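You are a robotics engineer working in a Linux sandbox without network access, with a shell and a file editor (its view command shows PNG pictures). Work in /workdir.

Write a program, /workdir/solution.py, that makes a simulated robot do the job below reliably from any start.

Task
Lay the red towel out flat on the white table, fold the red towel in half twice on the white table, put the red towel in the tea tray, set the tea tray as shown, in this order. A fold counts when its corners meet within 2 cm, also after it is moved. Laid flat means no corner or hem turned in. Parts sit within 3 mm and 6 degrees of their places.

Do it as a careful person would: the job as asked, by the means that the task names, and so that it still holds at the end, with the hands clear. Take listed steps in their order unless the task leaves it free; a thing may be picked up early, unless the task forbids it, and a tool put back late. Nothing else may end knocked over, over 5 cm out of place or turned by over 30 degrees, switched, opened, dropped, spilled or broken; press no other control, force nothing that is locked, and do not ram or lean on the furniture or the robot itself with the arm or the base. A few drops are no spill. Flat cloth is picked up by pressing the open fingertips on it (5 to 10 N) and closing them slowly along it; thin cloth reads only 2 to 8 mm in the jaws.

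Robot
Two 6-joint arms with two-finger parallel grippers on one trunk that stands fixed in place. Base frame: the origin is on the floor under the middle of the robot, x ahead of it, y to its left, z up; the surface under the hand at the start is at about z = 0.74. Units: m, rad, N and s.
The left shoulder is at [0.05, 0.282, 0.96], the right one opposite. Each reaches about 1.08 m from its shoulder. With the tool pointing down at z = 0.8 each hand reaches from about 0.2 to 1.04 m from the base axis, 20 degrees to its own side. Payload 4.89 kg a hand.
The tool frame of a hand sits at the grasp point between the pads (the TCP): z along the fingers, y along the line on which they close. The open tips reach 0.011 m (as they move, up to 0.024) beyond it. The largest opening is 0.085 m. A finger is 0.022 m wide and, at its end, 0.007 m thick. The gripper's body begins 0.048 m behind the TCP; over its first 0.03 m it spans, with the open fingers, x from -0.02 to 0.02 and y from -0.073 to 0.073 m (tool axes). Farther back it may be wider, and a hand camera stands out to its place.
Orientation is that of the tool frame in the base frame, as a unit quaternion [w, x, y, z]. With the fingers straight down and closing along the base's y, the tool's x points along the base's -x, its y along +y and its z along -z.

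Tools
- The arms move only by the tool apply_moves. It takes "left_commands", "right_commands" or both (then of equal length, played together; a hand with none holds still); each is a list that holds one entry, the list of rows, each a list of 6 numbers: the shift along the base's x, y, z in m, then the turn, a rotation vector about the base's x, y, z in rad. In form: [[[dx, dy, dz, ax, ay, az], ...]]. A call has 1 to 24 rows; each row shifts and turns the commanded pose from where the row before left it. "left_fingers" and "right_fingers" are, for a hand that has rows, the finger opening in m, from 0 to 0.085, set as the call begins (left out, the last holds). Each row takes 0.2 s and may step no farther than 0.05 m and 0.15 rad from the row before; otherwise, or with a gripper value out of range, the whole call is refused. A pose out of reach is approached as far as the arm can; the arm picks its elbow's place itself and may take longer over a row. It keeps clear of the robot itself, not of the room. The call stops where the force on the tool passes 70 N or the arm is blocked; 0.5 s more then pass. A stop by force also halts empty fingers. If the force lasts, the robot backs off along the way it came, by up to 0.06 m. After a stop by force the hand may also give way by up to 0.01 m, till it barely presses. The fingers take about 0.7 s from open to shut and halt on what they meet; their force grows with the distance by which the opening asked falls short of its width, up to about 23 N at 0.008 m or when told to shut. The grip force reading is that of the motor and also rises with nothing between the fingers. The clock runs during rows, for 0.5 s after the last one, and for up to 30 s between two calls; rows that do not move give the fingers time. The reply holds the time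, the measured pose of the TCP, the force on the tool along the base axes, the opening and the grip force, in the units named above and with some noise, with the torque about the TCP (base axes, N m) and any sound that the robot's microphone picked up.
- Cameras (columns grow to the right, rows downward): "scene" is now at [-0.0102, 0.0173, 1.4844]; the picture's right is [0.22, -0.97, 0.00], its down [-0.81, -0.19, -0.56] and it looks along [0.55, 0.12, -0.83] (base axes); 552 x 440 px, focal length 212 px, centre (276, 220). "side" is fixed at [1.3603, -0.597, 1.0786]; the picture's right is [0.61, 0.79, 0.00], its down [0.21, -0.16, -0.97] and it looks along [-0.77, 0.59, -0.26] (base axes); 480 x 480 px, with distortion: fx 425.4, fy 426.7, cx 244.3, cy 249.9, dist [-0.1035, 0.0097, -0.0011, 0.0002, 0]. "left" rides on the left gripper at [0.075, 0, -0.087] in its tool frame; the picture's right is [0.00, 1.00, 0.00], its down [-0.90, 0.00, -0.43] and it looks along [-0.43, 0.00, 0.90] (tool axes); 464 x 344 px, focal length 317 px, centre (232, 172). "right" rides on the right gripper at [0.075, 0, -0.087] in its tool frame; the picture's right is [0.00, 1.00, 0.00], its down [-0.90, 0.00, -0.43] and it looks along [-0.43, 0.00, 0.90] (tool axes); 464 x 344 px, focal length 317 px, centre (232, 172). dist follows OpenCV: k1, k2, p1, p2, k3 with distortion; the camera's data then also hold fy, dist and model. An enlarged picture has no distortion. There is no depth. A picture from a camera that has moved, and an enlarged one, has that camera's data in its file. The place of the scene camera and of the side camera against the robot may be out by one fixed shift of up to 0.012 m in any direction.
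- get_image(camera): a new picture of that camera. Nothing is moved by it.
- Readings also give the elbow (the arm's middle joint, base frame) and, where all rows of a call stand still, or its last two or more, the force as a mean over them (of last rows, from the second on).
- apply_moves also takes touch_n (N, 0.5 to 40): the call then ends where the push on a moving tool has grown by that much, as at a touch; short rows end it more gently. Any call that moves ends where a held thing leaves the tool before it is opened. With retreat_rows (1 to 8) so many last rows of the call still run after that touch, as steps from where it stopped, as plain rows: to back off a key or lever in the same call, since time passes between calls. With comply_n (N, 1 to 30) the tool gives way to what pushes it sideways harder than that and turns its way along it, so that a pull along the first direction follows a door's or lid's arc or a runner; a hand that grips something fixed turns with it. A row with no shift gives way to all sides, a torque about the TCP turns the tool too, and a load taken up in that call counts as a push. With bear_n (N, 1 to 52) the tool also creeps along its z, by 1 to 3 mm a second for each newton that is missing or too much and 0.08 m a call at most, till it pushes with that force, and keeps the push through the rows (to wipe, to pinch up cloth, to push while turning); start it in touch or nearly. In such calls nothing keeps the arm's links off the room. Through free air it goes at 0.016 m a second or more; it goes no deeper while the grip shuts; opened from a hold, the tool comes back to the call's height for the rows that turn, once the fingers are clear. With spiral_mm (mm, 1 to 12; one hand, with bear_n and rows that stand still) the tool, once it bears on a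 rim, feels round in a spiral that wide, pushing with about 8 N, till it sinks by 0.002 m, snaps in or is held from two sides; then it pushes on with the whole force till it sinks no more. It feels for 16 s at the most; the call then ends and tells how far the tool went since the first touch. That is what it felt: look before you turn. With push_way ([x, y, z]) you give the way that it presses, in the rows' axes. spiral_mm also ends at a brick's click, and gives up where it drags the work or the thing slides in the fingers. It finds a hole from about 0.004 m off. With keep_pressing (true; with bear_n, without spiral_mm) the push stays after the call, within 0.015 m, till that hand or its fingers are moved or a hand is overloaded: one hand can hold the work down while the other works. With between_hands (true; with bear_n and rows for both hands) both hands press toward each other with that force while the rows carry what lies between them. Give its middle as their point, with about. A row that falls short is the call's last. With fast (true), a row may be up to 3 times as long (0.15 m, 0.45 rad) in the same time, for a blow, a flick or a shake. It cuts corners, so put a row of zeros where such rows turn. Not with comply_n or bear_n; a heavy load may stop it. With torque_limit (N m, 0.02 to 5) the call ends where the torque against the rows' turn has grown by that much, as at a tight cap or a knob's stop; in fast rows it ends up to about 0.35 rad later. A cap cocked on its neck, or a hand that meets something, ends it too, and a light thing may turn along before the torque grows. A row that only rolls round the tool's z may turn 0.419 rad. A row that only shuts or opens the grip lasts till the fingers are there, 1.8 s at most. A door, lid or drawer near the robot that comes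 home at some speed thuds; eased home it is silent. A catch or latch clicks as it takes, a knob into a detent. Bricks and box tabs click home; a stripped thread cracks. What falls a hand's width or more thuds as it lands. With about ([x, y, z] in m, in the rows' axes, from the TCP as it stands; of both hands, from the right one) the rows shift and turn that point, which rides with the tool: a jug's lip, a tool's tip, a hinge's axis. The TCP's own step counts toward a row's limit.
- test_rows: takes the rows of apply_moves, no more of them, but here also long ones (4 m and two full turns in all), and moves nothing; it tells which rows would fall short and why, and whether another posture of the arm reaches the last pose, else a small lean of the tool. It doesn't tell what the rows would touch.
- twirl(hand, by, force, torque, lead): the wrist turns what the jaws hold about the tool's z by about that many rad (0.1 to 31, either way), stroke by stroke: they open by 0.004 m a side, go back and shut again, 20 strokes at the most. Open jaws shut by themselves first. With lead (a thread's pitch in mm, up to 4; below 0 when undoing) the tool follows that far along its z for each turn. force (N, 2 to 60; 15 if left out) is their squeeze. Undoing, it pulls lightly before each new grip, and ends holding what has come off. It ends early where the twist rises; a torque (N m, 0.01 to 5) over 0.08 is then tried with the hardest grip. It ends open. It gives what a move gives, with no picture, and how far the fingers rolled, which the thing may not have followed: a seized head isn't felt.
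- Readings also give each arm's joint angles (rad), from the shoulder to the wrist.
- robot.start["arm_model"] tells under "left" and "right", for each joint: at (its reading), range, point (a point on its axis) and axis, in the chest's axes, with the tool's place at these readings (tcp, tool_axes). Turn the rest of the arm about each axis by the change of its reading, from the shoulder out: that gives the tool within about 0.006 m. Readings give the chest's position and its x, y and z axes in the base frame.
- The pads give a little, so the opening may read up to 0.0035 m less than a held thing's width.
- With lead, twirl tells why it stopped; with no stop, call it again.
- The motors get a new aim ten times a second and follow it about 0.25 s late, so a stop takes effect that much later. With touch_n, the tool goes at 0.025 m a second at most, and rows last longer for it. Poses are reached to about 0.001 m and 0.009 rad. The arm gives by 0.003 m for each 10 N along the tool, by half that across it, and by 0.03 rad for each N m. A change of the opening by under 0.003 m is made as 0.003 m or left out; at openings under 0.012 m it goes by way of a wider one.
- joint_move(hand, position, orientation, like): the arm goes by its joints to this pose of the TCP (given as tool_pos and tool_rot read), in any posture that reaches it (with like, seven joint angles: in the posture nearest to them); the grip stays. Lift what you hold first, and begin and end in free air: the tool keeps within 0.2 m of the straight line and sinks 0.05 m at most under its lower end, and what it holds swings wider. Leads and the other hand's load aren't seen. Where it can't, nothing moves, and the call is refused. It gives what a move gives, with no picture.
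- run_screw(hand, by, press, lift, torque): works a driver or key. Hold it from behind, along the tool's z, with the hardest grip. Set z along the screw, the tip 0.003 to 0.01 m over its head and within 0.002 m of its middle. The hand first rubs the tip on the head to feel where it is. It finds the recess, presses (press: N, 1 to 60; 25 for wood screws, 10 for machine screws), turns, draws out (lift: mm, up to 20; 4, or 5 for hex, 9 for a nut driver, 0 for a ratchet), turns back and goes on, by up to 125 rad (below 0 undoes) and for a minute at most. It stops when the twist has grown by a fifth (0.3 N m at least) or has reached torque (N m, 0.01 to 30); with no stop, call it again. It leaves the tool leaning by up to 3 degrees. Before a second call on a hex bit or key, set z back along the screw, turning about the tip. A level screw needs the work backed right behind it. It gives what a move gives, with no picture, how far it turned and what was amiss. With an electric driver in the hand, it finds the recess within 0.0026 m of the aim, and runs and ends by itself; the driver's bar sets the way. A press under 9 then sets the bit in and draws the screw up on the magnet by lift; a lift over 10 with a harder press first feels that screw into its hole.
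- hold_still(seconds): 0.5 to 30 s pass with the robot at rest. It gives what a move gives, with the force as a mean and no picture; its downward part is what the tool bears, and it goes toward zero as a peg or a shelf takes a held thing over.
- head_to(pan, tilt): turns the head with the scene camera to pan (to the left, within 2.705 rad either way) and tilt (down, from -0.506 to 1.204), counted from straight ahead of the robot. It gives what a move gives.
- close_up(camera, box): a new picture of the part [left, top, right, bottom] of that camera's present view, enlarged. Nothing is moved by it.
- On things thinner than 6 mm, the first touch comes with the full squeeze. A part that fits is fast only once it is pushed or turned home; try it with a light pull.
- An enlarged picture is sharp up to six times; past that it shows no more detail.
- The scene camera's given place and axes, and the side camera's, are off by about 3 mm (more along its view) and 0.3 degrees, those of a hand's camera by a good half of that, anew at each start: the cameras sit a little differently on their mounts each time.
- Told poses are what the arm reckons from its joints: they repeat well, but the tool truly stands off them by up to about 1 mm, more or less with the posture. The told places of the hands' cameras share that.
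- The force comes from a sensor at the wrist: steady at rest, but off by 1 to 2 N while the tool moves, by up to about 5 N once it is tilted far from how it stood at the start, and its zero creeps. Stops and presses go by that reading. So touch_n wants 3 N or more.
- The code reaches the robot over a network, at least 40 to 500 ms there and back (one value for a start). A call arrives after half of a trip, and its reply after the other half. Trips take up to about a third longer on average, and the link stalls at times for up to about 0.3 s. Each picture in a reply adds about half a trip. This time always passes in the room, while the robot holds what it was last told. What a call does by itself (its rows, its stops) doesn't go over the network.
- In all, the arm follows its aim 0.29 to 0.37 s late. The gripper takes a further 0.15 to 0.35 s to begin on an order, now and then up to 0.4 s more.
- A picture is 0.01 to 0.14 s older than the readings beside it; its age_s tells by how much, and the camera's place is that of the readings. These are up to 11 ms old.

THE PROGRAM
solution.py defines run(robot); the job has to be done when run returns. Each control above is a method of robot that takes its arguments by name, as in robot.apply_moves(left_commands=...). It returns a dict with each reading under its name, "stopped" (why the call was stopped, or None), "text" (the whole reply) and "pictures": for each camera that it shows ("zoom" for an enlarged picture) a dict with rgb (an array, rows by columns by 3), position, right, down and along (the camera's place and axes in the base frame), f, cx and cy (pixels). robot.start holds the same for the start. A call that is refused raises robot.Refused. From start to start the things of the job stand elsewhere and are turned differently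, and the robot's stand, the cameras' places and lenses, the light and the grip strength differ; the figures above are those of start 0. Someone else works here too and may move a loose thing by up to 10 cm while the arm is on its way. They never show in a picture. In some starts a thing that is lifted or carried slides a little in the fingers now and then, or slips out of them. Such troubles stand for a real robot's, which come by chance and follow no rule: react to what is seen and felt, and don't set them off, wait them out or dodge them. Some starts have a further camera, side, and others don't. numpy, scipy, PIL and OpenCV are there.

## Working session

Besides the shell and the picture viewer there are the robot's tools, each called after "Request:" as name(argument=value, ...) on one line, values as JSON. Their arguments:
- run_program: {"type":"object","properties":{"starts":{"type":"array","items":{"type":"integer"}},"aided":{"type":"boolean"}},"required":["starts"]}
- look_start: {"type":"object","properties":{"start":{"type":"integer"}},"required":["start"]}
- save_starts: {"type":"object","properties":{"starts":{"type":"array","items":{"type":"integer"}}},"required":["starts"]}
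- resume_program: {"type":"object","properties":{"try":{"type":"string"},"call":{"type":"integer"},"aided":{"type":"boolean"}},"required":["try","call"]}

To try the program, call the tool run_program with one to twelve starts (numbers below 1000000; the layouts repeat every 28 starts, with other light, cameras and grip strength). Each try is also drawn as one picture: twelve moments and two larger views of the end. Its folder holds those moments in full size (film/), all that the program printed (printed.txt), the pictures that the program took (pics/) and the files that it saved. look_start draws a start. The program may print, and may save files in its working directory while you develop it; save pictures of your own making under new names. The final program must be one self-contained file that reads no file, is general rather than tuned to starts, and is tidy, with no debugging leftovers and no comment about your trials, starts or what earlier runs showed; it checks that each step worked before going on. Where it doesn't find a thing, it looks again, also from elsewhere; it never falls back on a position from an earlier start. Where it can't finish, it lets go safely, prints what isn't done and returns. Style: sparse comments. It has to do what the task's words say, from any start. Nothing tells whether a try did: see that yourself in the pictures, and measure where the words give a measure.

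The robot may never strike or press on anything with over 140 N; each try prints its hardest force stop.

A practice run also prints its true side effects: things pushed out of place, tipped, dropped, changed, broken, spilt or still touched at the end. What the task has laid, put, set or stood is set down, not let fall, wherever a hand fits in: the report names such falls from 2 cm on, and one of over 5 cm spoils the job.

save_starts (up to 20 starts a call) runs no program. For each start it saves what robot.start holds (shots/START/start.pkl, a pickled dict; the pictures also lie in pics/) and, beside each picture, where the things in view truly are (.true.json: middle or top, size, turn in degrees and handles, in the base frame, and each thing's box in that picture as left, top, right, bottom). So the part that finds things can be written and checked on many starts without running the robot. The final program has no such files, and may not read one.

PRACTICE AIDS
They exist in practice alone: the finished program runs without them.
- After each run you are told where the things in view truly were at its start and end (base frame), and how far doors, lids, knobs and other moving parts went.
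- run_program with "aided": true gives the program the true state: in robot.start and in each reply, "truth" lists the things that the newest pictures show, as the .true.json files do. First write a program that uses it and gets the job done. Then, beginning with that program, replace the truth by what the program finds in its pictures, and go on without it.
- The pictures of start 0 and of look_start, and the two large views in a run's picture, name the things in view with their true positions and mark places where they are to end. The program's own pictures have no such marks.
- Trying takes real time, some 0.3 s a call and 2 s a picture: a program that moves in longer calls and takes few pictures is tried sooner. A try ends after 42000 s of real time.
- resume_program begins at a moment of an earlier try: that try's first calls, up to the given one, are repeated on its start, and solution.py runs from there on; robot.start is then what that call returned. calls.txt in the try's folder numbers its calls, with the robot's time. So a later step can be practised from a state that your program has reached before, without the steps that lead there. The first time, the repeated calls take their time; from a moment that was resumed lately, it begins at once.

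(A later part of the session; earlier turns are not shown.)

```bash
cd /workdir; cat src/e_fold.py src/g_run.py; cat mk.sh dev/hook.py dev/r11.py dev/x.py dev/r15.py dev/r12.py
```

```text
# ---------------------------------------------------------------- folding

JUT = 0.022  # how far the folded towel is pushed over the table's edge
CREASE = 0.042  # opening for pinching up the first crease


def ends(frame):
    """The middles of a frame's right and left sides."""
    return (frame[0] + frame[1]) / 2, (frame[2] + frame[3]) / 2


class Folder(Towel):
    def close_view(self, at, height=0.44):
        """The outline of the folded towel, from straight above."""
        self.arms.travel({"left": self.park(), "right": viewpoint("right", at, height)}, 0.9, fingers=OPEN, rest=1)
        return Outline([self.arms.look("right")], CLOTH_Z + 0.002)

    def fold_lengthwise(self, shape):
        """Pinch up both ends of the long middle line, and lay the two halves down as one."""
        arms = self.arms
        right, left = ends(shape.frame())
        half = dist(left, right) / 2 - 0.022

        def bar(middle, z, angle=np.pi / 2, tilt=0.0):
            return {hand: pose(middle + SIDE[hand] * half * heading(angle), z, angle - np.pi * (hand == "right"),
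                               (tilt, 0.35 * (hand == "left"))) for hand in HANDS}

        def carry(steps, **options):
            self.carry({hand: [step[hand] for step in steps] for hand in HANDS}, 0.12, **options)

        spots = bar((left + right) / 2, CLOTH_Z, bearing(left - right))
        arms.travel({hand: shifted(p, z=0.1) for hand, p in spots.items()}, 0.88, fingers=CREASE)
        if len(self.pinch(spots, CREASE, 8)) < 2:
            raise Trouble("the crease could not be pinched")
        length = (SHORT - CREASE) / 2
        end = np.array([NEAR + 0.045 + CREASE / 2, self.mid])
        path = drape(pose(end, CLOTH_Z + 0.013), -X, length, 0.06)
        top = CLOTH_Z + length + 0.03
        carry([{hand: shifted(p, z=top - CLOTH_Z) for hand, p in spots.items()}, bar(path[0][:2], top, tilt=0.3)], rest=4)
        carry([bar(p[:2], p[2], tilt=tilt) for p, tilt in zip(path, np.linspace(0.3, 0.5, len(path)))])
        arms.grip(HANDS, 0.02, 3)
        arms.shift(HANDS, -0.035 * X, 0.05, speed=0.1)
        return self.inspect(self.close_view(end + 0.5 * length * X))

    def push(self, start, by):
        """Press on the folded towel with open fingers and move it along the table."""
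        arms = self.arms
        arms.travel({"left": self.park(), "right": shifted(start, z=0.02)}, 0.86, fingers=OPEN)
        arms.feel("right", shifted(start, z=-0.012), 3)
        arms.grip(["right"], OPEN, 3, bear_n=4)
        count = int(np.linalg.norm(by) / 0.008) + 1
        arms.play({"right": [[*(by / count), 0, 0, 0, 0]] * count}, bear_n=4)
        arms.shift(["right"], z=0.08)

    def slide_out(self, shape, length):
        """Slide the towel till its right end juts over the table's edge."""
        for _ in range(4):
            right, left = ends(shape.frame())
            by = (self.edge - JUT + length - left[1]) * Y
            if abs(by[1]) < 0.004:
                return shape
            spot = pose((right[0], self.edge + 0.035 - min(by[1], 0.0)), CLOTH_Z - 0.008, np.pi / 2)
            self.push(spot, by)
            shape = self.close_view(shape.middle + by)
        raise Trouble("the towel does not slide to the table's edge")

    def take_end(self, shape):
        """Take the jutting end by its faces; tells where the fingertips are."""
        arms = self.arms
        right, left = ends(shape.frame())
        way = unit(left - right)
        at = right + way * (self.edge - 0.003 - right[1]) / way[1]
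        yaw = bearing(way) - np.pi / 2
        jaws = pose(at, TABLE_Z + 0.003, yaw, 1.4 * way)
        arms.move({"right": [pose(at - 0.1 * way, 0.9, yaw, 0.8 * way), shifted(jaws, -0.08 * way)]}, fingers=0.07)
        arms.move({"right": jaws}, 0.08)
        arms.grip(["right"], 0.0, 5)
        self.holding(["right"])
        return at

    def left_end(self, near):
        """The middle of the strip's left end and the way it points, as the left hand sees them."""
        self.arms.move({"left": viewpoint("left", near, 0.3, -0.8)}, rest=1)
        mask = Outline([self.arms.look("left")], CLOTH_Z + 0.002).mask
        frame = Shape(mask & (TOP.y > TOP.y[mask.any(0)].max() - 0.11), "towel").frame()
        return ends(frame)[1], unit(left_of(frame[2] - frame[3]) + ends(frame)[1] - ends(frame)[0])

    def fold_crosswise(self, shape):
        """Take the strip's right end, draw the strip to the edge and lay that end on the other."""
        arms = self.arms
        length = dist(*ends(shape.frame()))
        shape = self.slide_out(shape, length)
        end = ends(shape.frame())[1]
        at = self.take_end(shape)
        clamped, way = length - dist(at, end), unit(end - at)
        end = end - way * (end[1] - self.edge - length / 2 - 0.035)

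        def over(back, up, lean):
            return pose(end - back * way, CLOTH_Z + up, bearing(way) - np.pi / 2, lean * way)

        free, half, last = length - clamped, length / 2, clamped + 0.006
        self.carry({"right": [over(free, 0.02, 1.35), over(free - 0.04, 0.07, 0.9), over(free - 0.12, 0.14, 0.4)]}, 0.1)
        end, way = self.left_end(end)
        end = end + 0.003 * X
        arms.move({"left": self.park()})
        self.carry({"right": [over(half, half - clamped - 0.01, -0.1), over(0.15, 0.12, -0.6),
                              over(last + 0.04, 0.06, -0.8), over(last, 0.035, -0.8)]}, 0.1)
        self.carry({"right": over(last, 0.012, -0.8)}, 0.06)
        arms.grip(["right"], 0.022, 3)
        arms.shift(["right"], 0.05 * way, 0.055, speed=0.08)
        return self.close_view(end - way * half / 2)

    def put_in(self, shape, middle, angle, floor):
        """Lay the folded towel in the tray, whose long way is at an angle."""
        arms = self.arms
        x = self.take_end(self.slide_out(shape, dist(*ends(shape.frame()))))[0]
        length, way = LONG / 2 - JUT, heading(angle)
        top = floor + length + 0.05
        self.carry({"right": [pose((x, self.edge + out), TABLE_Z + up, 0.0, (0, lean)) for out, up, lean in
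                              ((0.0, 0.03, 1.3), (0.03, 0.1, 1.0), (0.09, 0.17, 0.5), (0.14, top - TABLE_Z, 0.0))]}, 0.12)
        path = drape(pose(middle + (LONG / 4 - JUT) * way, floor + 0.014, angle + np.pi / 2), way, length, 0.07)
        self.carry({"right": shifted(path[0], z=top - path[0][2])}, 0.15, rest=4)
        self.carry({"right": [p + pose((0, 0), 0, lean=-tilt * way)
                              for p, tilt in zip(path, np.linspace(0.0, 0.7, len(path)))]}, 0.1)
        arms.grip(["right"], 0.022, 3)
        arms.shift(["right"], 0.05 * way, 0.055, speed=0.08)

    def is_folded(self, shape, size):
        """Whether the layers lie so truly on each other that the outline has the size of one."""
        frame = shape.frame()
        more = sides(frame) - np.tile(size, 2)
        return -0.02 < more.min() and more.max() < 0.014 and shape.dents(frame).max() < 0.016

    def fold_twice(self, shape):
        shape = self.fold_lengthwise(shape)
        if not self.is_folded(shape, (SHORT / 2, LONG)):
            raise Trouble("the corners of the first fold do not meet")
        shape = self.fold_crosswise(shape)
        if not self.is_folded(shape, (SHORT / 2, LONG / 2)):
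            raise Trouble("the corners of the second fold do not meet")
        return shape


# ---------------------------------------------------------------- the job

STEPS = ["lay the towel flat", "fold it twice", "put it in the tray", "set the tray"]


def stow_towel(towel, tea, done):
    """Flatten, fold and put in the towel, starting over where a step fails."""
    for _ in range(4):
        done.clear()
        shape = towel.lay_flat()
        try:
            done.append(STEPS[0])
            shape = towel.fold_twice(shape)
            done.append(STEPS[1])
            tea.take_stock()
            way = wrap(2 * tea.angle) / 2
            towel.put_in(shape, tea.on_tray(TOWEL_BAY) + 0.008 * heading(way), way, TRAY_FLOOR + 0.002)
            shape = towel.close_view(tea.on_tray(TOWEL_BAY))
            done.append(STEPS[2])
            return
        except Trouble as trouble:
            print("Starting over:", trouble)
            towel.let_go()
    raise Trouble("the towel does not stay folded")


def run(robot):
    arms, done = Arms(robot), []
    towel = Folder(arms)
    try:
        towel.survey()
        tea = TeaSet(arms, towel.edge)
        stow_towel(towel, tea, done)
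        tea.set_tray()
        done.append(STEPS[3])
    except Trouble as trouble:
        print("Stopped:", trouble)
    print("Not done: " + ", ".join(STEPS[len(done):]) if len(done) < len(STEPS) else "Done.")
#!/bin/bash
# mk.sh [dev run file]: build solution.py
if [ -n "$1" ]; then cat src/*.py dev/hook.py "$@" > solution.py; else cat src/*.py > solution.py; fi
python3 -m py_compile solution.py && python3 -m pyflakes solution.py 2>/dev/null | head


# ======== development hook
import time as _t, pickle as _pk, functools as _ft, traceback as _tb
_LOG=open('log.txt','w'); _T0=_t.time(); _S={'n':0,'truth':None,'calls':0,'depth':0}
def log(*a): print('[%4d c%d t%d]'%(_t.time()-_T0,_S['calls'],_S.get('time',0)),*a,file=_LOG,flush=True)
def _f(v):
    if isinstance(v,Corner): return 'C(%.3f,%.3f in%.2f a%d)'%(*v.at,bearing(v.inward),np.degrees(v.angle))
    if isinstance(v,Shape): return 'O(%.3f)'%(v.area/0.135)
    if isinstance(v,dict): return '{'+', '.join('%s:%s'%(str(k)[0],_f(x)) for k,x in v.items())+'}'
    if isinstance(v,np.ndarray): return str(np.round(v,3).tolist()) if v.size<13 else 'arr'
    if isinstance(v,(list,tuple)): return '['+', '.join(_f(x) for x in v)+']'
    if isinstance(v,float): return '%.4g'%v
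    return str(v)[:60]
def _towel():
    for t in _S['truth'] or []:
        if t['name']=='red towel': return t
def _tt(t):
    c=np.array(t['own_corners']); d=np.linalg.norm(c-np.roll(c,-1,0),axis=1)
    return 'TRUE %s sides %s top %s open %s'%(t['own_corners'],(d*1000).astype(int).tolist(),t['top_z'],t['lies_open'])
_call=Arms.call
def _c(self,tool,**a):
    r=_call(self,tool,**a); _S['calls']+=1; _S['time']=self.now['time']; _S['arms']=self
    if r.get('truth'): _S['truth']=r['truth']
    if r.get('stopped') and 'as much as was asked' not in r['stopped']: log('   stop:',r['stopped'][:110])
    return r
Arms.call=_c
def _wrap(cls,name,args=True,truth=False,width=False,side=False):
    f=getattr(cls,name)
    @_ft.wraps(f)
    def w(self,*a,**k):
        if args: log('>',name,*[_f(x) for x in a])
        try: r=f(self,*a,**k)
        except Trouble as e:
            log('!',name,e); raise
        arms=_S.get('arms')
        if side and SIDECAM and 'side' in arms.robot.start.get('pictures',{'side':1}):
            try: arms.call('get_image',camera='side')
            except Trouble: pass
        t=_towel()
        if r is not None or truth or width:
            log('<',name,_f(r) if r is not None else '', 'w %.4f %.4f'%(arms.width('left'),arms.width('right')) if width else '', _tt(t) if truth and t else '')
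        return r
    setattr(cls,name,w)
SIDECAM=False
_oi=Outline.__init__
def _o(self,*a,**k):
    _oi(self,*a,**k)
    P=TOP.points(CLOTH_Z)[::2,::2]; im=np.zeros(P.shape,np.uint8)
    for v in self.views:
        s=v.sees(P); im[s]=np.clip(v.sample(v.rgb,P)[s][:,::-1],0,255)
    im[tuple((self.cells//2).T)]=(0,255,0)
    c=lambda p:tuple(int(round(a)) for a in ((np.array(p[:2])-TOP.low)/TOP.step/2)[::-1])
    t=_towel()
    for i,m in enumerate(t['own_corners'] if t else []): cv2.circle(im,c(m),3,[(0,0,0),(255,0,0),(255,0,255),(0,200,255)][i],-1)
    x0=0.22 if self.middle[0]<0.6 else 0.6
    (a,b),(d,e)=c((x0,-0.38)),c((x0+0.5,0.28)); im=np.ascontiguousarray(im[b:e,a:d][::-1,::-1])
    cv2.putText(im,'c%d v%d %.2f/%s'%(_S['calls'],len(self.views),self.area/0.135,t and t['lies_open']),(3,14),0,0.45,(0,255,255),1)
    _S['n']+=1; cv2.imwrite('o_%03d_%s.png'%(_S['n'],len(self.views)),im)
Outline.__init__=_o
for _n in ('survey','inspect','left_view'): _wrap(Towel,_n,args=False,truth=True)
for _n in ('open_out','let_go','fetch','smooth'): _wrap(Towel,_n)
_wrap(Towel,'pinch',width=True); _wrap(Towel,'stretch',args=False,width=True)
_wrap(Towel,'best_hem',args=False)
_ins=Towel.inspect
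def _ins2(self,shape):
    shape=_ins(self,shape); fr=shape.frame(); t=_towel()
    if shape.area>0.6*LONG*SHORT: log('ST',(sides(fr)*1000).round().astype(int).tolist(),(shape.dents(fr)*1000).astype(int).tolist(),_depths(shape),'FLAT' if self.is_flat(shape) else 'G' if self.near_hem_is_straight(shape) else 'b')
    return shape
Towel.inspect=_ins2
_la=Towel.lay_away; _lt=Towel.lay_toward
def _la2(self,c,s,how): log('LAY','far' if how is DIAGONAL else 'over'); return _la(self,c,s,how)
def _lt2(self,c,s): log('LAY near'); return _lt(self,c,s)
Towel.lay_away=_la2; Towel.lay_toward=_lt2
def _depths(shape):
    w=_towel()
    if not w: return ''
    c=np.array(w['own_corners']); fr=shape.frame()
    ins=cv2.distanceTransform(shape.mask.astype(np.uint8),cv2.DIST_L2,5)
    _,idx=optimize.linear_sum_assignment(np.linalg.norm(fr[:,None]-c[None,:,:2],axis=2))
    c=c[idx]
    return 'in %s z %s d %s'%(TOP.at(ins,c[:,:2]).round().astype(int).tolist(),((c[:,2]-0.74)*1000).round().astype(int).tolist(),(sides(c)*1000).astype(int).tolist())
def _corn():
    w=_towel()
    if not w: return ''
    c=np.array(w['own_corners']); D=np.linalg.norm(c[:,None]-c[None],axis=2)
    return 'top %s '%w['top_z']+'D '+' '.join('%d'%(1000*D[i,j]) for i,j in((0,3),(1,2),(0,1),(2,3),(0,2),(1,3)))
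def said(label,shape):
    fr=shape.frame(); log(label,'at',_f(fr[0]),'sides',_f((sides(fr)*1000).round()),'dents',_f(shape.dents(fr)*1000//1),_corn(),_cs())
def peek(t,label='',side=True):
    a=t.arms
    if side and 'side' in SIDES: a.call('get_image',camera='side')
    else: a.call('get_image',camera='right')
    w=_towel()
    if w:
        c=np.array(w['own_corners']); D=np.linalg.norm(c[:,None]-c[None],axis=2)
        log('PEEK',label,'w %.4f %.4f'%(a.width('left'),a.width('right')),w['own_corners'],'top',w['top_z'],'d03 %d d12 %d d01 %d d23 %d d02 %d d13 %d'%tuple(1000*D[i,j] for i,j in((0,3),(1,2),(0,1),(2,3),(0,2),(1,3))))
SIDES=['side']
def C(t,label,cam='right'):
    t.arms.call('get_image',camera=cam); c=np.array(_towel()['own_corners'])
    log('%-10s'%label,'w %.4f %.4f'%(t.arms.width('left'),t.arms.width('right')),' '.join('(%d,%d,%d)'%tuple(np.round((p-[0,0,0.74])*1000)) for p in c),'top',_towel()['top_z'])
    return c
def _cs():
    w=_towel()
    return ' '.join('(%d,%d,%d)'%tuple(np.round((np.array(p)-[0,0,0.74])*1000)) for p in w['own_corners']) if w else ''
def zoom(t,p,half,name):
    a=t.arms; v=View(a.call('get_image',camera='side')['pictures']['side']); u=v.project(np.array([p]))[0]
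    r=a.call('close_up',camera='side',box=[int(u[0]-half),int(u[1]-half),int(u[0]+half),int(u[1]+half)])
    _S['n']+=1; cv2.imwrite('z_%03d_%s.png'%(_S['n'],name),cv2.resize(np.asarray(r['pictures']['zoom']['rgb'])[...,::-1],(250,250),interpolation=cv2.INTER_AREA))
def _near(kind,at):
    c=[t for t in _S['truth'] or [] if kind.name in t['name']]
    if not c: return ''
    t=min(c,key=lambda t:dist(t['centre'][:2],at)); return 'err(%.1f,%.1f) z%.3f t%s'%(*(1000*(at-t['centre'][:2])),t['foot_top_z'][0],t['tilt'])
if 'TeaSet' in globals():
    _pk0=peak
    def peak(s,g):
        r=_pk0(s,g); _S['sc']=_S.get('sc',[])+[round(float(r[1]),2)]; return r
    _pp=TeaSet.pinpoint
    def _pp2(self,kind,at,base,yaw):
        try: r=_pp(self,kind,at,base,yaw)
        except Trouble as e: log('! pin',e,_S['sc'][-1],_near(kind,at)); raise
        log('pin',kind.name,'(%.4f,%.4f) moved %.1f yaw %.1f sc'%(*r,1000*dist(r,at),yaw),_S['sc'][-1],_near(kind,r)); return r
    TeaSet.pinpoint=_pp2
    _sv=TeaSet.survey
    def _sv2(self,*a):
        _S['sc']=[]
        try: _sv(self,*a)
        except Trouble as e: log('! TEA survey',e); raise
        log('TEA tray',_f(self.middle),'%.3f'%self.angle,''.join(t.kind.name.split()[1][0] for t in self.things),_S['sc'][-len(self.things):],'tray %.2f'%max(_S['sc'][:42]),_f(self.fallen))
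        log('   ',[_near(t.kind,t.at) for t in self.things])
    TeaSet.survey=_sv2
    _sd=TeaSet.set_down
    def _sd2(self,kind,at,base,rim,yaw):
        r=_sd(self,kind,at,base,rim,yaw); a=self.arms; p=a.pose('right')
        log('down',r,'lack %.1f off %s'%(1000*(p[2]-kind.hold-base),_f((1000*(p[:2]-at)).round(1))),'F',_f(a.force('right')),'w',a.width('right')); return r
    TeaSet.set_down=_sd2
    _si=TeaSet.sight
    def _si2(self,kind,at,base,yaw):
        low=self.arms.pose('right')[2]<0.845
        try: r=_si(self,kind,at,base,yaw)
        except Trouble as e: log('! sight',e,_S['sc'][-1]); raise
        if low: log('   low look',_S['sc'][-1],'off %.1f'%(1000*dist(r,at)))
        return r
    TeaSet.sight=_si2
    _wrap(TeaSet,'take_fallen',width=True); _wrap(TeaSet,'stand_up')
    _wrap(TeaSet,'bring',args=False); _wrap(TeaSet,'pick',args=False,width=True)
    _call1=Arms.call
    def _c1(self,tool,**a):
        r=_call1(self,tool,**a)
        if 'spiral_mm' in a: log('SPIRAL',r['stopped'],r['text'][:200].replace('\n',' '))
        return r
    Arms.call=_c1
def _stage(name,label):
    f=getattr(Folder,name)
    def w(self,*a,**k):
        try: r=f(self,*a,**k)
        except Trouble as e: log('!',label,e); raise
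        if r is not None: said(label,r)
        return r
    setattr(Folder,name,w)
_stage('fold_lengthwise','FOLD1'); _stage('slide_out','SLID'); _stage('fold_crosswise','FOLD2'); _stage('put_in','PUT')
_cv=Folder.close_view
def _cv2(self,at,*a):
    r=_cv(self,at,*a)
    if at[0]<0.6: said('IN',r)
    return r
Folder.close_view=_cv2
def setup(robot,edge):
    arms=Arms(robot); t=Folder(arms); t.edge=edge; t.mid=edge+LONG/2+0.022; _S['arms']=arms; return arms,t
_ZV={}
def zm(t,cam,p,half,name,size=330):
    a=t.arms
    if cam not in _ZV: _ZV[cam]=View(a.call('get_image',camera=cam)['pictures'][cam])
    v=_ZV[cam]; u=v.project(np.array([p]))[0]; h=half*v.f/dist(p,v.origin)
    r=a.call('close_up',camera=cam,box=[int(u[0]-h),int(u[1]-0.75*h),int(u[0]+h),int(u[1]+0.75*h)])
    im=cv2.resize(np.asarray(r['pictures']['zoom']['rgb'])[...,::-1],(size,int(size*0.75)),interpolation=cv2.INTER_AREA)
    _S['n']+=1; cv2.imwrite('z_%03d_%s.png'%(_S['n'],name),im); log('zm',name,_cs())
_pl=Arms.play
def _pl2(self,rows,fingers=None,**o):
    r=_pl(self,rows,fingers,**o)
    if o.get('bear_n')==4: log('bear',_f(self.pose('right')[:3]),_f(self.force('right')),r)
    return r
Arms.play=_pl2
def run(robot):
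    arms,t=setup(robot,EDGE)
    shape=t.close_view(np.array([0.81,EDGE+0.2])); said('SLID',shape)
    shape=t.slide_out(shape,LONG)
    length=LONG; end=ends(shape.frame())[1]
    _e=ends
    globals()['ends']=lambda f:tuple(p+OFF*X for p in _e(f))
    end=end+OFF*X; at=t.take_end(shape); log('w',arms.width('right'))
    clamped,way=length-dist(at,end),unit(end-at)
    end=end-way*(end[1]-t.edge-length/2-0.035)
    def over(back,up,lean,dx=0.0,roll=0.0):
        return pose(end-back*way+dx*X,CLOTH_Z+up,bearing(way)-np.pi/2-dx/0.2,lean*way+roll*X)
    free,half,last=length-clamped,length/2,clamped+0.006
    t.carry({"right":[over(free,0.02,1.35),over(free-0.04,0.07,0.9),over(free-0.12,0.14,0.4)]},0.1)
    end,way=t.left_end(end); end=end+0.003*X; arms.move({"left":t.park()}); log('clamped',clamped)
    top=over(half,half-clamped-0.01,-0.1)
    V={'base':[(0.15,0.12,-0.6),(last+0.04,0.06,-0.8),(last,0.035,-0.8),(last,0.012,-0.8)],
       'side':[(0.15,0.12,-0.6,0.03),(last+0.02,0.075,-0.8,0.055),(last+0.005,0.045,-0.8,0.04),(last,0.012,-0.8,0)],
       'flat':[(0.15,0.12,-0.7),(last+0.02,0.07,-1.1),(last+0.005,0.035,-1.15),(last,0.012,-1.15)],
       'steep':[(0.15,0.12,-0.1),(last+0.02,0.07,-0.2),(last+0.005,0.035,-0.3),(last,0.012,-0.4)]}
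    for n in TRIALS:
        v=[over(*w) for w in V[n]]
        t.carry({'right':[top]+v[:2]},0.1); zm(t,CAM,(*(end-0.07*way),0.78),0.12,n+'1',260)
        t.carry({'right':v[2]},0.1); zm(t,CAM,(*(end-0.07*way),0.78),0.12,n+'2',260)
        t.carry({'right':v[3]},0.06); zm(t,CAM,(*(end-0.07*way),0.78),0.12,n+'3',260); log(n,_corn())
        t.carry({'right':[over(0.15,0.12,-0.6),top]},0.1)
EDGE=-0.281; OFF=0.038; TRIALS=['base','flat','steep','base']; CAM='side'
TeaSet.set_tray=lambda self:None
```

```bash
cd /workdir; ls -lt dev | head -100; ls runs | wc -l; ls runs | sed 's/_start.*//' | sort | uniq -c | awk '{printf "%s:%s ",$2,$1}'
```

```text
total 228
-rw-r--r-- 1 agent agent 1948 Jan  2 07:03 r15.py
-rw-r--r-- 1 agent agent 8250 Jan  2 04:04 hook.py
-rw-r--r-- 1 agent agent  621 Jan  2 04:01 off.py
-rw-r--r-- 1 agent agent 2234 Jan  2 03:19 r14.py
drwxr-xr-x 2 agent agent 4096 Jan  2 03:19 src_062
-rw-r--r-- 1 agent agent  749 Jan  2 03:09 r13.py
-rw-r--r-- 1 agent agent  653 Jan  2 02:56 x.py
-rw-r--r-- 1 agent agent  312 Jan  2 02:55 olist.py
-rw-r--r-- 1 agent agent   33 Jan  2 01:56 r12.py
-rw-r--r-- 1 agent agent  495 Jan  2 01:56 r11.py
-rw-r--r-- 1 agent agent 1094 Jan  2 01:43 tea4.py
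-rw-r--r-- 1 agent agent 1190 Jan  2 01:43 tea6.py
-rw-r--r-- 1 agent agent  228 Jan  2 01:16 r10.py
-rw-r--r-- 1 agent agent 1847 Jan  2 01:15 tea5.py
-rw-r--r-- 1 agent agent  190 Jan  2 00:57 r8.py
-rw-r--r-- 1 agent agent 2819 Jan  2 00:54 tea3.py
-rw-r--r-- 1 agent agent  407 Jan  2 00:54 tea2.py
-rw-r--r-- 1 agent agent  403 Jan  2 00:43 r9.py
-rw-r--r-- 1 agent agent  648 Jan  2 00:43 tea1.py
-rw-r--r-- 1 agent agent 2078 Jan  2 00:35 tea0.py
-rw-r--r-- 1 agent agent 1919 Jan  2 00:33 clear.py
-rw-r--r-- 1 agent agent  613 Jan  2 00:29 r7.py
-rw-r--r-- 1 agent agent  347 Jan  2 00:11 sidecrop.py
-rw-r--r-- 1 agent agent 4965 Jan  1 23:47 e_fold_old.txt
-rw-r--r-- 1 agent agent  645 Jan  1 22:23 r5.py
-rw-r--r-- 1 agent agent 1184 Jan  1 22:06 r6.py
-rw-r--r-- 1 agent agent  947 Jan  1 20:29 r3.py
-rw-r--r-- 1 agent agent 1193 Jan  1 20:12 r4.py
-rw-r--r-- 1 agent agent  416 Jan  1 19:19 r2.py
-rw-r--r-- 1 agent agent  701 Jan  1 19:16 zc.py
-rw-r--r-- 1 agent agent  525 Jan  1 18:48 r1.py
-rw-r--r-- 1 agent agent  642 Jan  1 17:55 t.py
-rw-r--r-- 1 agent agent  415 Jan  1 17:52 crop.py
-rw-r--r-- 1 agent agent 2678 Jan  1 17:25 mock.py
-rw-r--r-- 1 agent agent 1354 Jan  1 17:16 ld.py
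-rw-r--r-- 1 agent agent  845 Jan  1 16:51 e14.py
-rw-r--r-- 1 agent agent 1241 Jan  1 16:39 e13.py
-rw-r--r-- 1 agent agent 1532 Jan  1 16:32 e11.py
-rw-r--r-- 1 agent agent  882 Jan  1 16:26 e12.py
-rw-r--r-- 1 agent agent  849 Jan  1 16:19 e9.py
-rw-r--r-- 1 agent agent  681 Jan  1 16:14 e10.py
-rw-r--r-- 1 agent agent  853 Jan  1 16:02 e8.py
-rw-r--r-- 1 agent agent 1140 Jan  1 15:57 e6.py
-rw-r--r-- 1 agent agent  981 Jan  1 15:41 e7.py
-rw-r--r-- 1 agent agent 1173 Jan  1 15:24 e5.py
-rw-r--r-- 1 agent agent 5463 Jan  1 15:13 lib0.py
-rw-r--r-- 1 agent agent  387 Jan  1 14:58 e4.py
-rw-r--r-- 1 agent agent 1309 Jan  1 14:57 reach.py
-rw-r--r-- 1 agent agent  659 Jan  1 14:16 e3.py
-rw-r--r-- 1 agent agent  350 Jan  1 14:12 ov.py
-rw-r--r-- 1 agent agent  419 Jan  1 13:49 e2.py
-rw-r--r-- 1 agent agent 1360 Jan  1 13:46 kin.py
-rw-r--r-- 1 agent agent  818 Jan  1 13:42 e1.py
147
003:1 004:1 005:1 006:1 007:1 008:1 009:1 010:1 011:1 012:1 013:1 014:1 015:1 016:1 017:1 018:1 019:1 020:1 021:1 022:1 023:1 024:1 025:1 026:1 027:1 028:1 029:1 030:6 031:4 032:3 033:3 034:9 035:10 036:1 037:1 038:1 039:1 040:1 041:1 042:1 043:1 044:1 045:1 046:10 047:1 048:1 049:1 050:1 051:10 052:1 053:1 054:1 055:1 056:1 057:1 058:2 059:8 060:8 061:1 062:4 063:1 064:1 065:8 066:8 067:1 068:1 069:1 070:1 
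```

```bash
cd /workdir; cat dev/e_fold_old.txt; echo -----; cat dev/r5.py dev/r6.py; echo ----; cat dev/e13.py dev/e14.py dev/e11.py
```

```text
# ---------------------------------------------------------------- folding

Fold = namedtuple("Fold", "opening newtons deep wide")  # the pinch, and the size of the outcome
FOLDS = (Fold(0.042, 8, LONG / 2, SHORT), Fold(0.075, 5, SHORT / 2, LONG / 2))
JUT = 0.035  # how far the folded towel is pushed over the table's edge


class Folder(Towel):
    def bar(self, middle, angle, half, z, tilt=0.0):
        """Poses at the two ends of a crease that runs from the right hand to the left one at an angle."""
        way = heading(angle)
        apart = {"left": 0.3 * max(0.0, -way[0]) + 0.05, "right": 0.05}
        return {hand: eased(hand, pose(middle + SIDE[hand] * half * way, z, angle - np.pi,
                                       -tilt * left_of(way) - SIDE[hand] * apart[hand] * way), X)
                for hand in HANDS}

    def carry_bar(self, steps, speed, **options):
        self.carry({hand: [step[hand] for step in steps] for hand in HANDS}, speed, **options)

    def fold(self, shape, how):
        """Pinch up the line between the middles of the near and far sides, and lay the two halves down as one."""
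        arms, frame = self.arms, shape.frame()
        near, far = (frame[0] + frame[3]) / 2, (frame[1] + frame[2]) / 2
        middle, angle, half = (near + far) / 2, bearing(far - near) + np.pi, dist(near, far) / 2 - 0.022
        spots = self.bar(middle, angle, half, CLOTH_Z)
        arms.travel({hand: shifted(p, z=0.1) for hand, p in spots.items()}, 0.9, fingers=how.opening)
        for more in (0, 2, 4):
            for hand in self.pinch(spots, how.opening, how.newtons + more):
                del spots[hand]
            if not spots:
                break
        else:
            raise Trouble("the crease could not be pinched")
        length = how.deep - how.opening / 2
        top = CLOTH_Z + length + 0.03
        end = np.array([self.near + how.opening / 2, self.edge + 0.025 + how.wide / 2])
        path = drape(pose(end, CLOTH_Z + 0.013), -X, length, 0.06)
        self.carry_bar([self.bar(middle, angle, half, z) for z in np.linspace(CLOTH_Z + 0.03, top, 3)], 0.12)
        self.carry_bar([self.bar(middle + s * (path[0][:2] - middle), angle + s * (np.pi / 2 - angle), half,
                                 top, 0.35 * s) for s in np.linspace(0.2, 1, 5)], 0.12, rest=4)
        self.carry_bar([self.bar(p[:2], np.pi / 2, half, p[2], tilt)
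                        for p, tilt in zip(path, np.linspace(0.35, 0.6, len(path)))], 0.12)
        arms.grip(HANDS, 0.02, 3)
        arms.shift(HANDS, -0.035 * X, 0.05, speed=0.1)
        return self.close_view(end + 0.5 * length * X)

    def close_view(self, at):
        """The outline of the folded towel, from straight above."""
        self.arms.travel({"left": self.park(), "right": viewpoint("right", at, 0.44)}, 0.9, fingers=OPEN, rest=1)
        return Outline([self.arms.look("right")], CLOTH_Z + 0.002)

    def slide_out(self, shape):
        """Press on the folded towel and slide it till its open end juts over the table's edge."""
        arms, frame = self.arms, shape.frame()
        end = (frame[0] + frame[1]) / 2
        by = self.edge - JUT - end[1]
        spot = pose(end + 0.07 * Y, CLOTH_Z - 0.008, np.pi / 2)
        arms.travel({"right": shifted(spot, z=0.03)}, 0.86, fingers=OPEN)
        arms.move({"right": shifted(spot, z=0.003)}, 0.06)
        arms.grip(["right"], OPEN, 4, bear_n=3)
        count = int(np.ceil(abs(by) / 0.008))
        arms.play({"right": [[0, by / count, 0, 0, 0, 0]] * count}, bear_n=3)
        arms.shift(["right"], z=0.08)
        return self.close_view(shape.middle + by * Y)

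    def put_in(self, shape, middle, angle, floor):
        """Take the jutting end by its faces and lay the towel in the tray, whose long way is at an angle."""
        arms, frame = self.arms, shape.frame()
        x = (frame[0][0] + frame[1][0]) / 2
        jaws = pose((x, self.edge - 0.004), TABLE_Z + 0.003, 0.0, (0, 1.4))
        arms.move({"right": [pose((x, self.edge - 0.1), 0.9, 0.0, (0, 0.8)), shifted(jaws, -0.08 * Y)]}, fingers=0.07)
        arms.move({"right": jaws}, 0.08)
        arms.grip(["right"], 0.0, 5)
        self.holding(["right"])
        length, way = LONG / 2 - JUT, heading(angle)
        top = floor + length + 0.05
        self.carry({"right": [pose((x, self.edge + out), TABLE_Z + up, 0.0, (0, lean)) for out, up, lean in
                              ((0.0, 0.03, 1.3), (0.03, 0.1, 1.0), (0.09, 0.17, 0.5), (0.14, top - TABLE_Z, 0.0))]}, 0.12)
        path = drape(pose(middle + (LONG / 4 - JUT) * way, floor + 0.014, angle + np.pi / 2), way, length, 0.04)
        self.carry({"right": shifted(path[0], z=top - path[0][2])}, 0.15, rest=4)
        self.carry({"right": [p + pose((0, 0), 0, lean=-tilt * way)
                              for p, tilt in zip(path, np.linspace(0.0, 0.7, len(path)))]}, 0.1)
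        arms.grip(["right"], 0.022, 3)
        arms.shift(["right"], 0.05 * way, 0.055, speed=0.08)
-----
def run(robot):
    global DIAGONAL,ROUNDS
    k=int(np.asarray(robot.start["pictures"]["scene"]["rgb"]).sum()); DIAGONAL=DIAGONAL._replace(inset=[0.05,0.062][k%2]); ROUNDS=5; log("PARAM",DIAGONAL)
    arms=Arms(robot); t=Folder(arms)
    try:
        shape=t.lay_flat()
        for how in FOLDS:
            shape=t.fold(shape,how); said('FOLD',shape)
        shape=t.slide_out(shape); said('SLID',shape)
        mid=np.array([0.395,t.edge+0.143])
        t.put_in(shape,mid,0.0,0.746); log('w',arms.width('right'))
        said('IN',t.close_view(mid))
    except Trouble as e: log('END',e); arms.call('get_image',camera='right'); log(_corn())
def run(robot):
    arms=Arms(robot); t=Folder(arms); t.mid=-0.039; t.edge=-0.281
    def Z(n,y,x=0.965):
        zoom(t,[x,y,0.748],34,n); log(n,_towel()['own_corners'])
    arms.travel({'left':t.park()},0.9)
    Z('before',-0.05,0.99)
    for y,wait in ((-0.12,0),(0.04,60)):
        p=t.touch_pose('right',np.array([0.981,y]),X); log(_f(p))
        arms.travel({'right':shifted(p,z=0.06)},0.84,fingers=0.048)
        t.pinch({'right':p},0.048,8); Z('pinched',y,0.98)
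        for _ in range(wait//30): arms.call('hold_still',seconds=30)
        arms.move({'right':shifted(p,z=0.003)},0.05)
        for part in (0.0,0.6,1.0): arms.grip(['right'],part*0.052,3,bear_n=6)
        arms.shift(['right'],z=0.08); Z('open%d'%wait,y,0.98)
    sp={'left':eased('left',pose((0.975,0.13),CLOTH_Z+0.001)),'right':eased('right',pose((0.975,-0.19),CLOTH_Z+0.001))}
    arms.travel({h:shifted(p,z=0.03) for h,p in sp.items()},0.84,fingers=0.0); arms.move(sp,0.08)
    arms.grip(HANDS,0.0,3,bear_n=4)
    arms.play({h:[[0,0.005*SIDE[h],0,0,0,0]]*4 for h in HANDS},bear_n=4); log(_f(arms.force('left')),_f(arms.force('right')))
    arms.shift(HANDS,z=0.1); Z('end0',-0.12,0.98); Z('end60',0.04,0.98)
----
def pair(c,z,ang,t,ll=.14,lr=.14,half=.052):
    Q=Rz(ang-np.pi/2)@Ry(-t); u=Q@[0,1,0]; c=np.array([*c,z])
    return {'left':(c+half*u,Q@Rx(-ll)@Rz(-np.pi/2)@DOWN),'right':(c-half*u,Q@Rx(lr)@Rz(np.pi/2)@DOWN)}
def run(robot):
    b=Bot(robot); H=('left','right'); A=np.pi/2
    w=0.06; N=5
    def P(L,**kw): 
        L=[pair(*a) for a in L]; return b.path(**{h:[a[h] for a in L] for h in H},**kw)
    c=[0.644,-0.081]
    P([(c,0.83,A,0.04),(c,0.77,A,0.04)],lf=w,rf=w)
    b.grip({h:w for h in H},5,bear_n=N); b.zoom('side',[0.66,-0.1,0.77],45)
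    b.grip({h:0.0 for h in H},4,bear_n=N); b.show('left'); b.show('right'); b.zoom('side',[0.66,-0.1,0.77],45)
    P([([0.68,-0.081],0.88,A,0.1),([0.70,-0.10],1.02,A,0.2),([0.60,-0.138],1.02,A,0.2)],v=0.12,tail=3)
    b.show('left');b.show('right');b.zoom('side',[0.6,-0.138,0.88],90)
    P([([x,-0.138],z,A,t) for x,z,t in [(0.58,0.975,0.2),(0.50,0.94,0.2),(0.36,0.82,0.15),(0.30,0.782,0.12)]],v=0.12)
    b.show('left');b.show('right');b.zoom('side',[0.4,-0.138,0.76],60)
    b.grip({h:0.025 for h in H},3)
    P([([0.285,-0.138],0.80,A,0.1),([0.27,-0.138],0.84,A,0.05)],v=0.08)
    b.zoom('side',[0.4,-0.138,0.76],60)
    P([([0.39,-0.138],0.95,A,0.0)],v=0.2); b.pic('left'); b.pic('right')
def run(robot):
    b=Bot(robot)
    b.go(left=([0.6,0.25,1.12],ori(0)),right=([0.72,-0.08,1.12],ori(0)),v=0.25)
    b.pic('right')
    b.go(left=([0.85,0.25,1.1],ori(0,0.3)),right=([0.45,-0.1,1.03],ori(0.8)),v=0.25)
    b.go(right=([0.43,0.05,1.03],ori(1.57)),v=0.25,tail=1); b.pic('right')
    b.go(right=([0.39,0.02,0.92],ori(1.57)),v=0.25,tail=1); b.pic('right')
    b.path(right=[([0.39,-0.03,0.92],ori(0)),([0.39,-0.01,0.92],ori(-1.57))],v=0.25,tail=1); b.pic('right')
    b.go(right=([0.43,0.16,1.03],ori(-1.57)),v=0.25,tail=1); b.pic('right')
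    T=pickle.load(open('p_%03d.pkl'%b.n,'rb'))[1]
    for n in ('holder','tea glass','shaker'):
        t=[t for t in T if n in t['name']]
        if t:
            c=t[0]['centre']; b.go(right=([c[0],min(c[1],0.17),0.90],ori(-1.57)),v=0.25,tail=1); b.pic('right')
    log('done',b.st['time'])
def run(robot):
    b=Bot(robot); b.pic('right'); H=('left','right')
    w=0.08; N=5; half=0.054; la=0.16
    def pair(c,z,ang,t,ll=la,lr=la,half=half):
        # ang: direction from right hand to left hand; t: lean across the ridge
        Q=Rz(ang-np.pi/2)@Ry(-t); u=Q@[0,1,0]; c=np.array([*c,z])
        return {'left':(c+half*u,Q@Rx(-ll)@Rz(-np.pi/2)@DOWN),'right':(c-half*u,Q@Rx(lr)@Rz(np.pi/2)@DOWN)}
    def P(L,**kw): 
        L=[pair(*a) for a in L]; return b.path(**{h:[a[h] for a in L] for h in H},**kw)
    c=[0.814,-0.029]
    b.path(right=[([0.80,-0.2,0.95],ori(1.57)),([0.87,-0.03,0.85],ori(3.1))],left=[([0.62,0.15,1.0],ori(0,0.2)),([0.68,0.0,0.85],ori(0,0.38))],rf=w,lf=w,v=0.25)
    P([(c,0.83,np.pi,0,0.38,0.05),(c,0.768,np.pi,0,0.38,0.05)])
    b.pic('side')
    b.grip({h:w for h in H},5,bear_n=N)
    b.grip({h:0.0 for h in H},4,bear_n=N); b.show('left'); b.show('right'); b.zoom('side',[0.82,-0.03,0.78],60)
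    P([([0.80,-0.03],0.95,np.pi,0,0.5,-0.1),([0.80,-0.05,],0.99,2.5,0.2,0.35,0.05),([0.90,-0.08],0.99,np.pi/2,0.4)],v=0.12,w=0.5,tail=3)
    b.show('left');b.show('right');b.zoom('side',[0.92,-0.08,0.87],130)
    P([([x,-0.08],z,np.pi/2,t) for x,z,t in [(0.86,0.95,0.4),(0.77,0.87,0.5),(0.69,0.805,0.6),(0.64,0.779,0.6)]],v=0.12)
    b.show('left');b.show('right');b.zoom('side',[0.76,-0.08,0.75],80)
    b.grip({h:0.022 for h in H},3)
    P([([0.61,-0.08],0.82,np.pi/2,0.6)],v=0.1)
    b.zoom('side',[0.76,-0.08,0.75],80)
    P([([0.63,-0.08],0.90,np.pi/2,0.0)],v=0.2); b.pic('left'); b.pic('right')
```

```bash
cd /workdir; cat fl.sh rr.sh om.sh zz.sh; cat dev/mock.py | head -60; cat shots/0/*.true.json 2>/dev/null | head -c 1500; ls shots
```

```text
#!/bin/bash
for d in runs/$1_start*$2; do echo "## ${d#*start} $(tail -1 $d/log.txt | cut -c1-11)"; grep -E "\] (ST|LAY|FOLD|SLID|IN |> open|> let_go|> smooth|> fetch|> stand_up|SPIRAL|! [^ ]* | *stop:|< pinch \[(left|right|)\] )" $d/log.txt | sed -E 's/^\[ *[0-9]* (c[0-9]*) t[0-9]*\]/\1/; s/, /,/g; s/ O\([0-9.]*\)//; s/ None//; s/; the commanded.*//; s/LAY //; s/c[0-9]* < pinch \[(.?)[a-z]*\].*/p\1/; s/\.0([],])/\1/g; s/ at \[[^]]*\] sides//; s/ \([-0-9,]*\)//g; s/ top 0\./ t/; s/ dents//; s/SPIRAL.*/spiral/' | cut -c1-120 | awk '/ ST /{sub(/^c[0-9]* ST/,""); printf "%s\n",$0; next}{printf "%s|",$0}'; echo; done
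#!/bin/bash
d=$(ls -d runs/* | tail -1); grep -E "zm|clamped|\] w |bear|SLID|FOLD|IN |! " $d/log.txt | cut -d']' -f2- | sed -E 's/ at \[[^]]*\] sides//; s/\.0([],])/\1/g; s/, /,/g' | cut -c1-170; ./zz.sh ${1:-6} $d/z_*.png
#!/bin/bash
# om.sh cols files... : montage of small outline drawings
python3 - "$@" <<'PY'
import sys,cv2,numpy as np,re
cols=int(sys.argv[1]); ims=[]
for f in sys.argv[2:]:
    im=cv2.imread(f)
    if im.shape[0]>260: s=250/im.shape[0]; im=cv2.resize(im,None,fx=s,fy=s,interpolation=cv2.INTER_AREA)
    b=np.zeros((250,336,3),np.uint8); im=im[:250,:336]; b[:im.shape[0],:im.shape[1]]=im
    cv2.putText(b,re.sub(r'runs/|pics/|start|\.png','',f),(3,244),0,0.45,(0,255,255),1); ims.append(b)
while len(ims)%cols: ims.append(np.zeros_like(ims[0]))
cv2.imwrite('v/m1.png',np.vstack([np.hstack(ims[i:i+cols]) for i in range(0,len(ims),cols)]))
PY
#!/bin/bash
# zz.sh cols files : montage of zooms
python3 - "$@" <<'PY'
import sys,cv2,numpy as np
cols=int(sys.argv[1]); ims=[cv2.imread(f) for f in sys.argv[2:]]
for im,f in zip(ims,sys.argv[2:]): cv2.putText(im,f.split('z_')[-1][4:-4],(3,14),0,0.5,(255,0,0),1)
ims=[cv2.resize(i,ims[0].shape[1::-1]) for i in ims]
while len(ims)%cols: ims.append(ims[0]*0)
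cv2.imwrite('v/m1.png',np.vstack([np.hstack(ims[i:i+cols]) for i in range(0,len(ims),cols)]))
PY
import numpy as np, cv2, pickle, os, sys, runpy
from scipy.spatial.transform import Rotation as Rot
class Mock:
    class Refused(Exception): pass
    def __init__(s,rect=(0.68,0.98,-0.265,0.185)):
        s.start=pickle.load(open('/workdir/shots/0/start.pkl','rb')); s.rect=rect; s.t=0
        s.p={h:np.array(s.start[h+'_tool_pos']) for h in('left','right')}
        s.R={h:Rot.from_quat(np.roll(s.start[h+'_tool_rot'],-1)) for h in s.p}; s.w={h:0.085 for h in s.p}; s.yaw={h:0. for h in s.p}; s.held=0.003
    def st(s):
        d={'time':s.t,'stopped':None,'text':''}
        for h in s.p:
            d.update({h+'_tool_pos':s.p[h].tolist(),h+'_tool_rot':np.roll(s.R[h].as_quat(),1).tolist(),h+'_grip_width':max(s.w[h],s.held),h+'_contact_force':[0,0,0],h+'_grasp_force':20,h+'_joint angles':[0,0,0,0,0,0,s.yaw[h]*(1 if h=='left' else -1)]})
        return d
    def apply_moves(s,**a):
        n=set()
        for h in s.p:
            if h+'_commands' in a:
                rows=np.array(a[h+'_commands'][0]); n.add(len(rows)); assert 0<len(rows)<=24
                assert np.linalg.norm(rows[:,:3],axis=1).max()<=0.05 and np.linalg.norm(rows[:,3:],axis=1).max()<=0.15,rows
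                if 'touch_n' in a: rows=rows[:max(1,len(rows)//4)]
                for r in rows: s.p[h]=s.p[h]+r[:3]; s.yaw[h]-=r[3:]@s.R[h].as_matrix()[:,2]; s.R[h]=Rot.from_rotvec(r[3:])*s.R[h]
                s.w[h]=a.get(h+'_fingers',s.w[h]); assert 0<=s.w[h]<=0.085
        assert len(n)==1; s.t+=0.2*n.pop()+0.6
        d=s.st()
        if 'touch_n' in a: d['stopped']='touch'
        return d
    def hold_still(s,seconds): s.t+=seconds; return s.st()
    def get_image(s,camera):
        if camera not in s.p: return {'pictures':{}}
        R=s.R[camera].as_matrix(); o=s.p[camera]+R@[0.075,0,-0.087]; A=np.array([[0,1,0],[-.903,0,-.43],[-.43,0,.903]])@R.T
        v,u=np.mgrid[0:688,0:928]/2+.25; d=np.stack([(u-232)/317,(v-172)/317,np.ones_like(u)],-1)@A; P=o+d*((0.742-o[2])/d[...,2:])
        im=np.full(P.shape,200.); im[P[...,1]<-0.28]=(190,140,80); x0,x1,y0,y1=s.rect
        m=(P[...,0]>x0)&(P[...,0]<x1)&(P[...,1]>y0)&(P[...,1]<y1); im[m]=(190,70,70)
        im[m&((P[...,0]-x0-0.003)%0.048<0.006)]=220
        return {'pictures':{camera:dict(rgb=cv2.resize(im,(464,344),interpolation=cv2.INTER_AREA).astype(np.uint8),position=o,right=A[0],down=A[1],along=A[2],f=317,cx=232,cy=172)}}
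if __name__=='__main__':
    os.makedirs('/tmp/mock',exist_ok=True); os.chdir('/tmp/mock'); os.system('rm -f *.png')
    g=runpy.run_path('/workdir/solution.py')
    if len(sys.argv)>1: globals().update(g); exec(sys.argv[1])
    else: g['run'](Mock())
    print(open('log.txt').read()[-1500:])
0
1
10
11
12
13
14
15
16
17
18
19
2
20
21
22
23
24
25
26
27
28
29
3
30
31
32
33
34
35
4
5
56
57
58
59
6
7
8
9
```

```bash
cd /workdir; for d in runs/046_* runs/051_* runs/05[2-9]_* runs/06[0-5]_*; do l=$(grep -hE "FOLD|SLID|\] IN |END" $d/log.txt 2>/dev/null | sed -E 's/^\[ *[0-9]* c[0-9]* t[0-9]*\] //; s/ at \[[^]]*\] sides//; s/\.0([],])/\1/g; s/, /,/g; s/ \([-0-9,]*\)//g' | cut -c1-80 | tr '\n' '|'); [ -n "$l" ] && echo "${d#runs/} $l" | cut -c1-420; done
```

```text
046_start100 END the towel does not lie flat|
046_start101 FOLD [149,317,151,316] dents [2,1,6,2] top 0.755 D 5 8 314 317 321 310|END stopped in row 19 (left hand): the force on the tool passed its limit at 92 |
046_start102 END the towel does not lie flat|
046_start103 END the towel does not lie flat|
046_start104 FOLD [147,317,143,316] dents [1,1,2,2] top 0.763 D 18 13 315 314 322 307|END the left hand fell short|
046_start105 FOLD [144,321,146,318] dents [1,1,2,1] top 0.757 D 7 7 317 316 322 311|END the left hand fell short|
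046_start106 END the towel does not lie flat|
046_start107 END the towel does not lie flat|
046_start108 FOLD [146,313,150,309] dents [2,3,3,2] top 0.757 D 15 6 315 316 318 313|END the left hand fell short|
046_start109 FOLD [142,314,143,312] dents [2,1,1,2] top 0.758 D 17 10 316 316 322 310|END the left hand fell short|
051_start100 FOLD [223,314,227,314] dents [3,1,2,1] top 0.754 D 8 3 316 316 318 314|FOLD [163,230,146,226] dents [7,1,1,1] top 0.767 D 8 15 12 18 25 9|SLID [160,217,148,225] dents [9,2,2,2] top 0.767 D 9 13 14 18 26 7|IN [222,151,226,153] dents [4,3,2,10] top 0.771 D 9 14 11 16 25 5|
051_start102 FOLD [244,330,221,311] dents [3,14,2,2] top 0.759 D 41 19 314 315 301 329|FOLD [226,265,169,232] dents [4,77,11,13] top 0.78 D 116 146 6 62 148 117|SLID [243,292,168,235] dents [4,98,16,13] top 0.775 D 128 169 10 61 162 137|IN [256,145,267,187] dents [23,32,24,10] top 0.797 D 306 48 236 60 249 77|
051_start103 FOLD [223,318,220,310] dents [2,1,2,1] top 0.751 D 10 10 316 311 320 307|FOLD [153,225,148,222] dents [1,2,2,1] top 0.759 D 23 9 10 16 14 13|SLID [153,215,149,218] dents [1,4,1,1] top 0.758 D 27 9 10 25 14 19|IN [225,155,223,152] dents [1,4,1,7] top 0.774 D 33 17 10 35 24 25|
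051_start106 END the left hand fell short|
051_start107 FOLD [226,316,225,316] dents [1,1,2,1] top 0.759 D 8 10 316 317 322 311|FOLD [154,238,144,232] dents [2,8,0,8] top 0.764 D 11 4 18 8 19 7|SLID [161,228,143,233] dents [8,3,0,6] top 0.764 D 21 4 28 9 27 8|IN [231,145,245,151] dents [16,1,15,4] top 0.776 D 17 2 24 7 24 8|
051_start109 END the towel does not lie flat|
051_start110 END the towel does not lie flat|
051_start111 FOLD [223,314,224,309] dents [2,2,3,2] top 0.759 D 3 13 316 316 317 315|FOLD [168,229,150,227] dents [4,15,5,7] top 0.762 D 7 23 13 25 32 11|SLID [167,224,151,225] dents [5,10,4,8] top 0.762 D 7 22 23 31 36 16|IN [228,160,229,147] dents [1,2,13,7] top 0.763 D 6 23 12 28 35 6|
051_start113 END the towel does not lie flat|
051_start114 FOLD [227,336,224,307] dents [1,0,20,6] top 0.77 D 18 28 318 314 332 300|FOLD [156,255,137,234] dents [4,14,14,3] top 0.773 D 9 26 41 17 20 37|SLID [155,256,143,234] dents [3,16,12,3] top 0.768 D 9 25 42 16 20 37|IN [230,162,225,154] dents [13,2,14,6] top 0.783 D 12 22 40 28 20 45|
053_start100 FOLD [195,266,185,232] dents [6,28,31,11] top 0.783 D 91 238 23 155 247 84|
054_start100 FOLD [156,459,153,450] dents [2,5,5,2] top 0.754 D 456 459 2 3 459 456|
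055_start100 FOLD [156,459,153,450] dents [2,5,6,1] top 0.754 D 456 459 2 3 459 456|FOLD [156,230,154,230] dents [0,3,6,0] top 0.758 D 8 12 2 5 13 7|IN [225,153,231,150] dents [1,1,3,8] top 0.764 D 7 19 14 3 5 21|
056_start100 FOLD [156,230,154,230] dents [0,3,5,0] top 0.758 D 8 12 2 5 13 7|SLID [157,229,154,229] dents [6,0,0,2] top 0.759 D 8 12 2 5 13 7|IN [222,147,223,156] dents [3,7,1,1] top 0.764 D 15 52 55 8 13 51|
057_start100 FOLD [155,230,153,230] dents [1,2,5,0] top 0.758 D 8 12 2 5 13 7|SLID [151,226,154,229] dents [1,1,4,1] top 0.755 D 5 8 2 2 8 5|IN [227,154,230,159] dents [2,0,2,9] top 0.762 D 11 13 4 1 10 13|
058_start2 END a glass holder is not in its place|
060_start118 END these are not in place: tea glass,sugar shaker|
060_start122 END these are not in place: tea glass,sugar shaker|
062_start124 FOLD1 [155,454,155,453] dents [0,3,2,1] top 0.752 D 454 452 5 7 449 457|SLID [154,453,154,456] dents [2,2,3,1] top 0.752 D 456 454 5 7 451 459|FOLD2 [155,223,159,230] dents [3,1,0,5] top 0.758 D 3 9 5 8 10 6|SLID [154,220,159,221] dents [3,3,3,3] top 0.757 D 3 10 5 7 10 7|IN [227,156,229,153] dents [1,2,4,1] top 0.76 D 6 6 4 4 5 8|
062_start125 FOLD1 [154,453,154,449] dents [0,2,4,1] top 0.753 D 454 458 6 3 456 456|SLID [154,440,153,458] dents [1,4,2,1] top 0.752 D 454 454 5 6 453 455|FOLD2 [157,224,161,230] dents [4,1,0,5] top 0.756 D 2 6 5 3 4 6|SLID [156,219,163,226] dents [4,2,2,3] top 0.756 D 1 10 5 4 6 6|IN [228,150,226,160] dents [5,2,2,3] top 0.759 D 3 15 13 2 3 16|
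062_start127 FOLD1 [154,456,154,453] dents [1,6,9,1] top 0.752 D 450 458 5 4 454 454|SLID [154,421,153,430] dents [2,5,2,1] top 0.751 D 443 449 4 5 445 447|FOLD2 [147,223,157,222] dents [2,1,1,4] top 0.763 D 26 17 5 23 16 23|SLID [149,211,149,210] dents [0,3,2,2] top 0.763 D 25 17 5 22 16 23|IN [218,141,228,159] dents [2,6,5,3] top 0.763 D 24 13 6 36 19 26|
065_start128 END|
065_start129 END|
065_start130 END|
065_start131 END|
065_start132 END|
065_start133 END|
065_start134 END|
065_start135 END|
```

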